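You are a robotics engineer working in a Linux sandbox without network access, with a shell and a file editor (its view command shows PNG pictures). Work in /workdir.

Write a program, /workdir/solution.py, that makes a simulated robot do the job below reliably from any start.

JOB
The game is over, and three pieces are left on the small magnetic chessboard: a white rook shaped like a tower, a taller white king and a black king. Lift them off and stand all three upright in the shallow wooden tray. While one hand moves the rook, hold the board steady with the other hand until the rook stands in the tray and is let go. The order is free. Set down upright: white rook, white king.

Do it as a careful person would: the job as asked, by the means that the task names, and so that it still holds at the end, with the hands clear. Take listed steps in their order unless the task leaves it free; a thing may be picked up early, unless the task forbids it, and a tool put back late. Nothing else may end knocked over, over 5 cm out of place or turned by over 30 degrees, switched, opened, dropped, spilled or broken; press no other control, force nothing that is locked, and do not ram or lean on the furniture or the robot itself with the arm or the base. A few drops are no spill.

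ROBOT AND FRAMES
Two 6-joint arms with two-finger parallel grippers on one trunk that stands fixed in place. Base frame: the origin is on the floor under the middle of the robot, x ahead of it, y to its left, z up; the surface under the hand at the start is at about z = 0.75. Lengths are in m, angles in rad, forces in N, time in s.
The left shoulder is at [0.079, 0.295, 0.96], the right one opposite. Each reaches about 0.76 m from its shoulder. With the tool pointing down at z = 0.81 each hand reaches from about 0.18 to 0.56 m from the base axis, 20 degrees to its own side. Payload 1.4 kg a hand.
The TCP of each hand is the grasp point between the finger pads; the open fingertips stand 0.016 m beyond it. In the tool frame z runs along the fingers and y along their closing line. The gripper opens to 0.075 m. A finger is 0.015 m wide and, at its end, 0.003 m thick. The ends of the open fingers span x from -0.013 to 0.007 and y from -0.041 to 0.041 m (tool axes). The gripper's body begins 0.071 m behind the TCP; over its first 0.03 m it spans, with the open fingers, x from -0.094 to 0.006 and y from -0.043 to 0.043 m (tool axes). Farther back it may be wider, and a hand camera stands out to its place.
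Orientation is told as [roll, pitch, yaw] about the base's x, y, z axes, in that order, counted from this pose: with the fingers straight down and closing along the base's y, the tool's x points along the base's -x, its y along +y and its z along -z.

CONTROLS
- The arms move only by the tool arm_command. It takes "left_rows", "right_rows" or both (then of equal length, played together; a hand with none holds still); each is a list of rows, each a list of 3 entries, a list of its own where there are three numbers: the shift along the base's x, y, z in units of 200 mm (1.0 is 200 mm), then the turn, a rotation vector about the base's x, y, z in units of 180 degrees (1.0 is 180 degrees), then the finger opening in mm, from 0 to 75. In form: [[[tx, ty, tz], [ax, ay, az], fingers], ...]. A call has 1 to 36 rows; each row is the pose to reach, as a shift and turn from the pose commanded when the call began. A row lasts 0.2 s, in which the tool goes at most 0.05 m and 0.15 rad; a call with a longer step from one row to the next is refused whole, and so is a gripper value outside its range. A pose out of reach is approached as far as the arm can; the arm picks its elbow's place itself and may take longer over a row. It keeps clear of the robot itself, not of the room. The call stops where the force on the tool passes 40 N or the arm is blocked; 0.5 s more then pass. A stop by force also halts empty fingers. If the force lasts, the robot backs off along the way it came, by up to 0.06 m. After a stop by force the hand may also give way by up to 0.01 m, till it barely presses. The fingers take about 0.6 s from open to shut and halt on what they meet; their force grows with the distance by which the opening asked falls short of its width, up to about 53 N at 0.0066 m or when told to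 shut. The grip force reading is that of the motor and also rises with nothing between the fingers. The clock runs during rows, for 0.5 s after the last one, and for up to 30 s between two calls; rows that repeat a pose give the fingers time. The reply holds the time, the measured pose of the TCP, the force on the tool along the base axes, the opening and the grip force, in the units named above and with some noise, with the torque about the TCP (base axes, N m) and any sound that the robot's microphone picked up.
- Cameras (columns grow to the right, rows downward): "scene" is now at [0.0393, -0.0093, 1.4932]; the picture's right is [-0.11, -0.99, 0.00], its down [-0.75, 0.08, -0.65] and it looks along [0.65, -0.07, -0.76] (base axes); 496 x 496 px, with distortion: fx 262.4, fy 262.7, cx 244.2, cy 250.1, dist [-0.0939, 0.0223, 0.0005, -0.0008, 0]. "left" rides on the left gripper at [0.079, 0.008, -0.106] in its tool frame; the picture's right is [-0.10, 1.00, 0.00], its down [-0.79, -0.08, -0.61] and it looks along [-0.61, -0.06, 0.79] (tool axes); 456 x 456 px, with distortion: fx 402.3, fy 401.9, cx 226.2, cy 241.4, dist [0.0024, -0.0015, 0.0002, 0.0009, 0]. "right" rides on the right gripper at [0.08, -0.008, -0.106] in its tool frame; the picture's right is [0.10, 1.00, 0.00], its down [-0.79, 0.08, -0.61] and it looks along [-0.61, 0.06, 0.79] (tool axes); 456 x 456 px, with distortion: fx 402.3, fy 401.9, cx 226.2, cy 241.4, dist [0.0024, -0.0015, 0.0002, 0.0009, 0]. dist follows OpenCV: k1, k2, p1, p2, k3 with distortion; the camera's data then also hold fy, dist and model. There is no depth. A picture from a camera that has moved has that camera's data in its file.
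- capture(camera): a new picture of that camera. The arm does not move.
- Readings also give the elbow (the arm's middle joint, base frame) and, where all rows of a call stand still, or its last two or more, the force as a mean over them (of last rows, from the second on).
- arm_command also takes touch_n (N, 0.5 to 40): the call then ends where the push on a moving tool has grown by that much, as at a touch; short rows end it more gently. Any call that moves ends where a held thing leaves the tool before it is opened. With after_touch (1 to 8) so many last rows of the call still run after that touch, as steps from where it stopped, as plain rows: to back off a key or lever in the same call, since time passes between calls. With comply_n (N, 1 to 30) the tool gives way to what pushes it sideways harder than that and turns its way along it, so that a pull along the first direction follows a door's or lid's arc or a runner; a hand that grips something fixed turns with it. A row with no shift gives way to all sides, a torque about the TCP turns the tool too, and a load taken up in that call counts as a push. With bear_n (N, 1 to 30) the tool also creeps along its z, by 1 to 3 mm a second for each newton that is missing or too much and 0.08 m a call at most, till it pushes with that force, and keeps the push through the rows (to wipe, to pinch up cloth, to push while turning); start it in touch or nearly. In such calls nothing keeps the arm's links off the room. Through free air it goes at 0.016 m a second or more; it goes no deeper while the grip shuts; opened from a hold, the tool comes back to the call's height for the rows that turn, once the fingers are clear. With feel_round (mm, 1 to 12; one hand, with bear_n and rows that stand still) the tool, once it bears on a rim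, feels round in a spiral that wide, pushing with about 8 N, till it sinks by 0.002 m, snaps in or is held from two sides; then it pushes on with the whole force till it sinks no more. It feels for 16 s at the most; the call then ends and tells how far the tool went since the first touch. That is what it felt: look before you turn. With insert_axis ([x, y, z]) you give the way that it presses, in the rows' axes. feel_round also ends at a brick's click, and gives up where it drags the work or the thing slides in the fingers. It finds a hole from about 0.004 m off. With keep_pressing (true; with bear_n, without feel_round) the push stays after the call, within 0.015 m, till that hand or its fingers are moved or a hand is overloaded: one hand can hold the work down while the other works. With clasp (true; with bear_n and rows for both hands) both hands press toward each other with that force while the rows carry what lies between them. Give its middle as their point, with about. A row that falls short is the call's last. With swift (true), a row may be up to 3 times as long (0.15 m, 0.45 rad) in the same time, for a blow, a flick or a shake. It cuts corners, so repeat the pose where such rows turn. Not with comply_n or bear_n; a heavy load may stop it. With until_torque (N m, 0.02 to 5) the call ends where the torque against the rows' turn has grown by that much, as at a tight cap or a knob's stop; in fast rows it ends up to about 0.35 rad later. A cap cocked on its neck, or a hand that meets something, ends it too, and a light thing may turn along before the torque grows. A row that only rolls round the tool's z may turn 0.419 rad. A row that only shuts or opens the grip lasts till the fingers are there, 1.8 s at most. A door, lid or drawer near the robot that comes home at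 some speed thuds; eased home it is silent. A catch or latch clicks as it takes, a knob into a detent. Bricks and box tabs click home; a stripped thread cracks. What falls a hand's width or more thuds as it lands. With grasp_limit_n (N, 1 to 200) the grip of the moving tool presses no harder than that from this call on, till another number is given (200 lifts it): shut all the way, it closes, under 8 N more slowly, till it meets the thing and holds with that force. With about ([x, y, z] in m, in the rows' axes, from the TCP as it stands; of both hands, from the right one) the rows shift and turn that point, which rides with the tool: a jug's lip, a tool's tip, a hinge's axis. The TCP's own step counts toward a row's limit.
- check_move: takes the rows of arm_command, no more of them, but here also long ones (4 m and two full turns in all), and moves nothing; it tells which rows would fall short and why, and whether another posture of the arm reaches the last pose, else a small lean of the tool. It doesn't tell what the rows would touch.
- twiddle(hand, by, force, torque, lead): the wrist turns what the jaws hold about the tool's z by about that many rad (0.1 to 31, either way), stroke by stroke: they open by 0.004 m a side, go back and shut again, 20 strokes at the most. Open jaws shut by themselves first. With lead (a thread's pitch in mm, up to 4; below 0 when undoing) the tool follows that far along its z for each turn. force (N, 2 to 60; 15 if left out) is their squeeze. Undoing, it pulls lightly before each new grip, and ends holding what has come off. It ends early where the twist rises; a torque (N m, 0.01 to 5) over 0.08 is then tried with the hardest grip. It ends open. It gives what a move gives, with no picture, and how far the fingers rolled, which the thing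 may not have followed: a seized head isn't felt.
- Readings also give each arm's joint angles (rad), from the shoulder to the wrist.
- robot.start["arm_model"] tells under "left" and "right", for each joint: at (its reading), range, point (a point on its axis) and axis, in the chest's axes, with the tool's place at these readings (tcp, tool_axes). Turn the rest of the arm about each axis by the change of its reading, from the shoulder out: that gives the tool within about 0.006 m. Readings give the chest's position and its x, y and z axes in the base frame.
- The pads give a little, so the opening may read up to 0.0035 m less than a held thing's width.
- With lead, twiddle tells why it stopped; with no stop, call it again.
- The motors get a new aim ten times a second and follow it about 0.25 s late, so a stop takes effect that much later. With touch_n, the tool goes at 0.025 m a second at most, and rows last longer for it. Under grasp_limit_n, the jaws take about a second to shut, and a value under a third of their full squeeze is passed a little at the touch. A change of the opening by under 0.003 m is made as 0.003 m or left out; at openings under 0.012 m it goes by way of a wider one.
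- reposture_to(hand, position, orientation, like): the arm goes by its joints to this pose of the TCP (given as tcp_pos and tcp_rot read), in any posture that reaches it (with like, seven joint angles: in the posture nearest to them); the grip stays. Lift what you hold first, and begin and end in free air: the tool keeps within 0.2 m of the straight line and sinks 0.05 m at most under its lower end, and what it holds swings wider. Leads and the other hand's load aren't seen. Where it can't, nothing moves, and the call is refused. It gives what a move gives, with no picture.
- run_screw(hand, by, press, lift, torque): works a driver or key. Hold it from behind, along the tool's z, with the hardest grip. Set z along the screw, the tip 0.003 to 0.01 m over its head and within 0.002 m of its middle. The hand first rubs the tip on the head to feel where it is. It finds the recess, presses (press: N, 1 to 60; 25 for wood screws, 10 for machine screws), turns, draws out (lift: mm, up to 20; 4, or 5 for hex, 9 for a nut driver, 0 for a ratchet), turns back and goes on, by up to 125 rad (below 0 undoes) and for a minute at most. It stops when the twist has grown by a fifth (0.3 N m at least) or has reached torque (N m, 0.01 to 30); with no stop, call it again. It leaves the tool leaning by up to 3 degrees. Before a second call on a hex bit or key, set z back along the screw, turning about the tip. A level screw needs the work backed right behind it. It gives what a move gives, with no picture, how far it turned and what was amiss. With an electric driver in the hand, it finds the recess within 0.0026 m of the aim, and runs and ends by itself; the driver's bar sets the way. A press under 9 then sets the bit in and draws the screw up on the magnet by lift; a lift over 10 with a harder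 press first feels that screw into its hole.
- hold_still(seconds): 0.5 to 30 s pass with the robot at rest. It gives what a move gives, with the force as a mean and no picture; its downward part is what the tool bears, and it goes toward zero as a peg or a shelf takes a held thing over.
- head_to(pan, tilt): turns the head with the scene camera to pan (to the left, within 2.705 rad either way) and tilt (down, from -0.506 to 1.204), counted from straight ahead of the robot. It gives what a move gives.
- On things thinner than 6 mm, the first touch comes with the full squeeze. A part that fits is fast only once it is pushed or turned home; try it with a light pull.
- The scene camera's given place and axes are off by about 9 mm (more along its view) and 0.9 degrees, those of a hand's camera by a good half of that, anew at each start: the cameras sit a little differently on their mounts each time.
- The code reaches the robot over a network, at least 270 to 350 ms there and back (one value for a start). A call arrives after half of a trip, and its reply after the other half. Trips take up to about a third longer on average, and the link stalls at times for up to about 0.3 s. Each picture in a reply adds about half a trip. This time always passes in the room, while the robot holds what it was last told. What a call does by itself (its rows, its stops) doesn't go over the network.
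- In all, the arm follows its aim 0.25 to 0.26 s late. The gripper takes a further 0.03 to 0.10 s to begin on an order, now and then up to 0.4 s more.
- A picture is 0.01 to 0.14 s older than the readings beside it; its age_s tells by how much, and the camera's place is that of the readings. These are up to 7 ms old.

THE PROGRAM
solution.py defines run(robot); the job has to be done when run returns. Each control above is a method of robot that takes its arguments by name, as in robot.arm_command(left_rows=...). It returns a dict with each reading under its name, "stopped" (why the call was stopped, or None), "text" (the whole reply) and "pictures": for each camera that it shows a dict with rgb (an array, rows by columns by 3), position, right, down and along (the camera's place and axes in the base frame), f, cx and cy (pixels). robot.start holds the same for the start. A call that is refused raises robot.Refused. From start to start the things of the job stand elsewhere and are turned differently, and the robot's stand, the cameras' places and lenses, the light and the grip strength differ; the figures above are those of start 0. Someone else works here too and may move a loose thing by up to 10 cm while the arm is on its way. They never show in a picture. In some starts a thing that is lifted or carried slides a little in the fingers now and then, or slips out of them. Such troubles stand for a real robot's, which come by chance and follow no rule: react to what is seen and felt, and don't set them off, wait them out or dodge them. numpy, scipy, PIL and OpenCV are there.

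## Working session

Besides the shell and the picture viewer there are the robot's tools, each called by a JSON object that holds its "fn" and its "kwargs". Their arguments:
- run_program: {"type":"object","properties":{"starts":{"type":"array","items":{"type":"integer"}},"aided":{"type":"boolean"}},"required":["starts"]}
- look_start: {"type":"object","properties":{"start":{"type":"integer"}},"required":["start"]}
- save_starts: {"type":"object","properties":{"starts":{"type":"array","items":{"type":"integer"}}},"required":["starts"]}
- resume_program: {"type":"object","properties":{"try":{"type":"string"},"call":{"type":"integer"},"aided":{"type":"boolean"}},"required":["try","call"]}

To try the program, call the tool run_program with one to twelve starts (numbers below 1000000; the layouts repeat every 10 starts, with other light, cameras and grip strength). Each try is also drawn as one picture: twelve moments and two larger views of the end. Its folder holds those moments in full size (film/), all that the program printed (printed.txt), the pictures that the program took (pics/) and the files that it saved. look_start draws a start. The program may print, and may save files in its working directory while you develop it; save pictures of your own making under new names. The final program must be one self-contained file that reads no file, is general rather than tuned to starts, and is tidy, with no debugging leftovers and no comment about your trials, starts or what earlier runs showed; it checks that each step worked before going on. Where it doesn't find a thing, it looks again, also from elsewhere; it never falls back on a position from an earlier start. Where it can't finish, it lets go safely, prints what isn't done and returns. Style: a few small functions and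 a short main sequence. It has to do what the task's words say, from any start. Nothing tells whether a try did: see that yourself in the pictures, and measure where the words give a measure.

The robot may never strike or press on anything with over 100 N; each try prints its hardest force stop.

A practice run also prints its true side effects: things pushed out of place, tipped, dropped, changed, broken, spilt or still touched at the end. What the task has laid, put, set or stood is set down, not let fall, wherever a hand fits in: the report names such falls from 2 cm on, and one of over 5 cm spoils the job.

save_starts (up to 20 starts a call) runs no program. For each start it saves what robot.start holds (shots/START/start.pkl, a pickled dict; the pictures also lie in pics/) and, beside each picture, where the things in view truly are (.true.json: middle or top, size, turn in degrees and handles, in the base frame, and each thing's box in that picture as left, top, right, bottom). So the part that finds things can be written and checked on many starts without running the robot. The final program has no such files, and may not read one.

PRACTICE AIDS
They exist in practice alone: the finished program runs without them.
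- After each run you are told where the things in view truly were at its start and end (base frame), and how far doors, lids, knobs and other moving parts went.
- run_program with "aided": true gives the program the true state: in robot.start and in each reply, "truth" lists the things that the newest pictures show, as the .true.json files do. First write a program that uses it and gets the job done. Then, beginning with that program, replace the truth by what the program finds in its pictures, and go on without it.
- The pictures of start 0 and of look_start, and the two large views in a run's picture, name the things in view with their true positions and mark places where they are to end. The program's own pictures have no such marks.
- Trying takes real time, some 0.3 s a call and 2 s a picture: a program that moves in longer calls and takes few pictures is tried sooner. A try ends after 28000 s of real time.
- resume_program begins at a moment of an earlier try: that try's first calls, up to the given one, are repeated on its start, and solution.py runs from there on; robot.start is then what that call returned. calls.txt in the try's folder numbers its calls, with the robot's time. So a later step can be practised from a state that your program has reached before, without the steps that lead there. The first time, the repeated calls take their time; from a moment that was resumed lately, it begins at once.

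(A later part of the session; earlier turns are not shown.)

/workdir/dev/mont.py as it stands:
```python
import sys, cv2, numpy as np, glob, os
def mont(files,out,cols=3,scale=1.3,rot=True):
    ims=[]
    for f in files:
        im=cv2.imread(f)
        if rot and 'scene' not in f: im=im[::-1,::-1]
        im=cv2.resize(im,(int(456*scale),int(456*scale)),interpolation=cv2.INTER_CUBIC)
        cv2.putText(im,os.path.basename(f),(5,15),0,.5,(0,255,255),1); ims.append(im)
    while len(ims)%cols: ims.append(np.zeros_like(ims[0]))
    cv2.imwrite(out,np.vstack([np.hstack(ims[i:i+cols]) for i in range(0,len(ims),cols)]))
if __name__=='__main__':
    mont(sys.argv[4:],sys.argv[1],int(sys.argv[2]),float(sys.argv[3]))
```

```bash
cd /workdir; head -22 runs/004_start1/printed.txt | cut -c1-250; python3 -c "
import pickle
log=pickle.load(open('runs/004_start1/log.pkl','rb'))
for r in log[:24]:
    if 'text' in r and len(r['text'])>20: print(r['right_tcp_pos'],r['right_joint angles'],[l for l in r['text'].split('\n') if not l.startswith(('left_','right_','chest','head','time'))])
"
```

```text
go right [ 0.3  -0.3   0.97] err mm [ 1.8 -1.5 -1.7] deg [-0.46  0.29 -0.23] F [2.1, 1.3, -0.4] op 0.0752 stop None pics [] t 2.5
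go left [0.3  0.3  0.97] err mm [-0.3  1.7  3.9] deg [ 0.4  -0.51  0.23] F [-0.1, -1.1, 2.0] op 0.0752 stop None pics [] t 4.8
go right [ 0.33 -0.18  0.88] err mm [-2.1 -0.2  2.7] deg [ 0.21 -0.1  -0.53] F [-4.1, -1.8, -1.1] op 0.0752 stop None pics [] t 9.2
go right [ 0.33 -0.18  0.88] err mm [-1.3 -0.1  2.5] deg [ 0.31 -0.24 -0.3 ] F [-1.8, -0.9, 0.0] op 0.06 stop None pics [] t 11.8
go right [ 0.33 -0.18  0.88] err mm [-1.2  0.   1.2] deg [ 0.09  0.17 -0.36] F [-3.9, -1.7, 0.6] op 0.04 stop None pics [] t 14.3
go right [ 0.33 -0.18  0.88] err mm [-1.  -0.1  1.2] deg [ 0.17  0.15 -0.26] F [-1.7, -0.2, 0.3] op 0.02 stop None pics [] t 17.0
go right [ 0.33 -0.18  0.88] err mm [-0.9 -0.2  1.2] deg [ 0.17  0.15 -0.26] F [-2.3, -0.7, -0.8] op 0.01 stop None pics [] t 19.5
go right [ 0.33 -0.18  0.88] err mm [-1.   0.2  1.2] deg [ 0.17  0.15 -0.14] F [-1.7, -1.2, 0.0] op 0.0 stop None pics [] t 21.9
go right [0.52   0.0235 0.921 ] err mm [-81.4 -90.4 -14. ] deg [-3.27  4.44  0.12] F [0.9, 0.3, 1.4] op 0.0748 stop None pics [] t 24.6
go right [0.5446 0.0407 0.891 ] err mm [-80.7 -89.7 -12.5] deg [-4.27  3.96 -0.45] F [1.2, 0.4, 0.9] op 0.0748 stop None pics [] t 26.8
go right [0.5691 0.058  0.891 ] err mm [-84.4 -87.5 -24.4] deg [-2.88  6.69  0.75] F [7.3, 4.0, 0.6] op 0.0748 stop None pics [] t 29.3
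go right [0.5773 0.0637 0.861 ] err mm [-83.6 -89.1 -26.6] deg [-4.21  5.82 -0.26] F [6.9, 4.0, -0.1] op 0.0748 stop None pics [] t 31.7
go right [0.5937 0.0752 0.841 ] err mm [-84.9 -88.9 -26.3] deg [-4.67  5.57 -0.35] F [4.4, 3.4, -0.9] op 0.0244 stop None pics [] t 33.9
go right [0.6018 0.081  0.831 ] err mm [-83.6 -88.6 -25.7] deg [-4.11  6.03  0.41] F [4.6, 2.0, -2.3] op 0.0244 stop None pics [] t 36.1
go right [0.6182 0.0925 0.811 ] err mm [-77.6 -86.8  -7.9] deg [-3.22  4.08  0.12] F [3.2, 1.0, 0.6] op 0.0244 stop None pics [] t 38.1
0.6 every row is in reach
0.61 every row is in reach
0.62 every row is in reach
0.63 every row is in reach
0.64 every row is in reach
0.65 every row is in reach
0.66 every row is in reach
[0.3018, -0.3015, 0.9683] [-0.005, 0.058, 0.0, 1.813, 1.276, 1.573, -0.005] ["right joints allow a turn about the tool's z of: [2.094, -2.094]"]
[0.3018, -0.3014, 0.9684] [-0.005, 0.058, 0.0, 1.813, 1.276, 1.571, -0.005] ["left joints allow a turn about the tool's z of: [2.094, -2.094]"]
[0.3279, -0.1802, 0.8827] [0.456, 0.466, 0.0, 1.682, 1.162, 1.593, -0.147] ["right joints allow a turn about the tool's z of: [2.269, -1.92]"]
[0.3287, -0.1801, 0.8825] [0.456, 0.466, 0.0, 1.682, 1.157, 1.593, -0.15] ["right joints allow a turn about the tool's z of: [2.269, -1.92]"]
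[0.3288, -0.18, 0.8812] [0.456, 0.476, 0.0, 1.676, 1.164, 1.595, -0.15] ["right joints allow a turn about the tool's z of: [2.269, -1.92]"]
[0.329, -0.1801, 0.8812] [0.456, 0.476, 0.0, 1.676, 1.162, 1.593, -0.152] ["right joints allow a turn about the tool's z of: [2.269, -1.92]"]
[0.3291, -0.1802, 0.8812] [0.456, 0.476, 0.0, 1.676, 1.162, 1.593, -0.152] ["right joints allow a turn about the tool's z of: [2.269, -1.92]"]
[0.329, -0.1798, 0.8812] [0.456, 0.476, 0.0, 1.676, 1.162, 1.593, -0.152] ["right joints allow a turn about the tool's z of: [2.269, -1.92]"]
[0.4386, -0.0669, 0.907] [0.559, 1.002, 0.0, 0.63, 1.518, 1.573, -0.056] ['right hand out of reach, approached as far as the arm can: row 6 (row 6: joint 4 at its end (1 is at the shoulder); short by 0.009 m and 0.0 rad)', "right joints allow a turn about the tool's z of: [2.094, -2.094]"]
[0.4639, -0.049, 0.8785] [0.571, 1.063, 0.0, 0.616, 1.389, 1.559, -0.208] ["right joints allow a turn about the tool's z of: [2.269, -1.745]"]
[0.4847, -0.0295, 0.8666] [0.564, 0.993, 0.0, 0.792, 1.134, 1.592, 0.112] ["right joints allow a turn about the tool's z of: [1.92, -2.269]"]
[0.4937, -0.0254, 0.8344] [0.564, 0.937, 0.0, 1.031, 0.862, 1.559, -0.044] ["right joints allow a turn about the tool's z of: [2.094, -1.92]"]
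```

View /workdir/runs/004_start1/film.png

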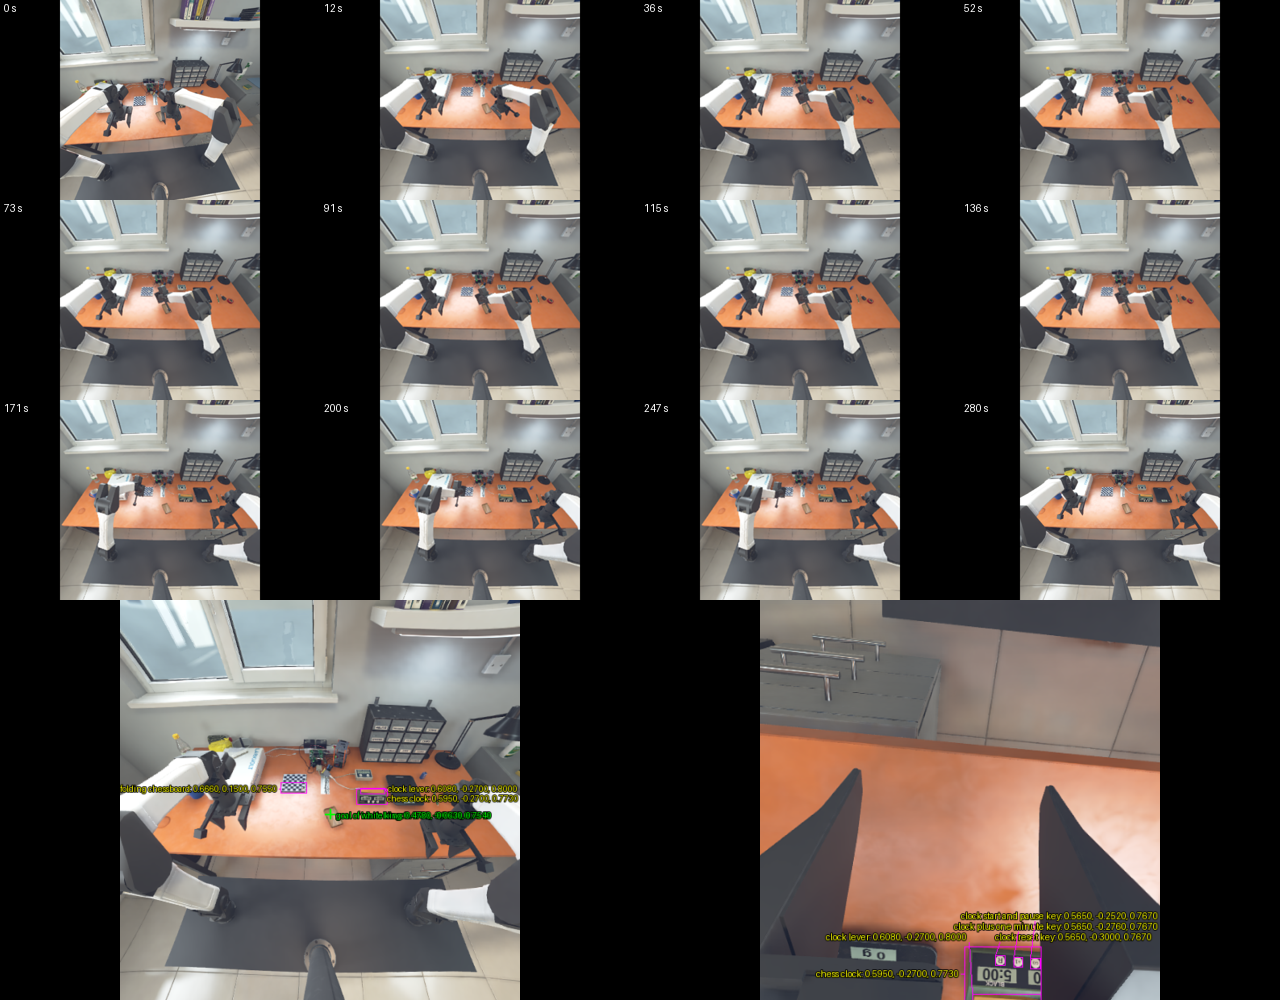

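```bash
cd /workdir; python3 dev/mont.py pics/m.png 4 1.0 $(ls runs/004_start6/pics/*_right.png | grep -v 000_ | sed -n '1p;4p;6,13p') $(ls runs/004_start1/pics/*_left.png | grep -v 000_ | sed -n '1p;7p;9p;11p;12p;13p')
```

```text
(no output)
```

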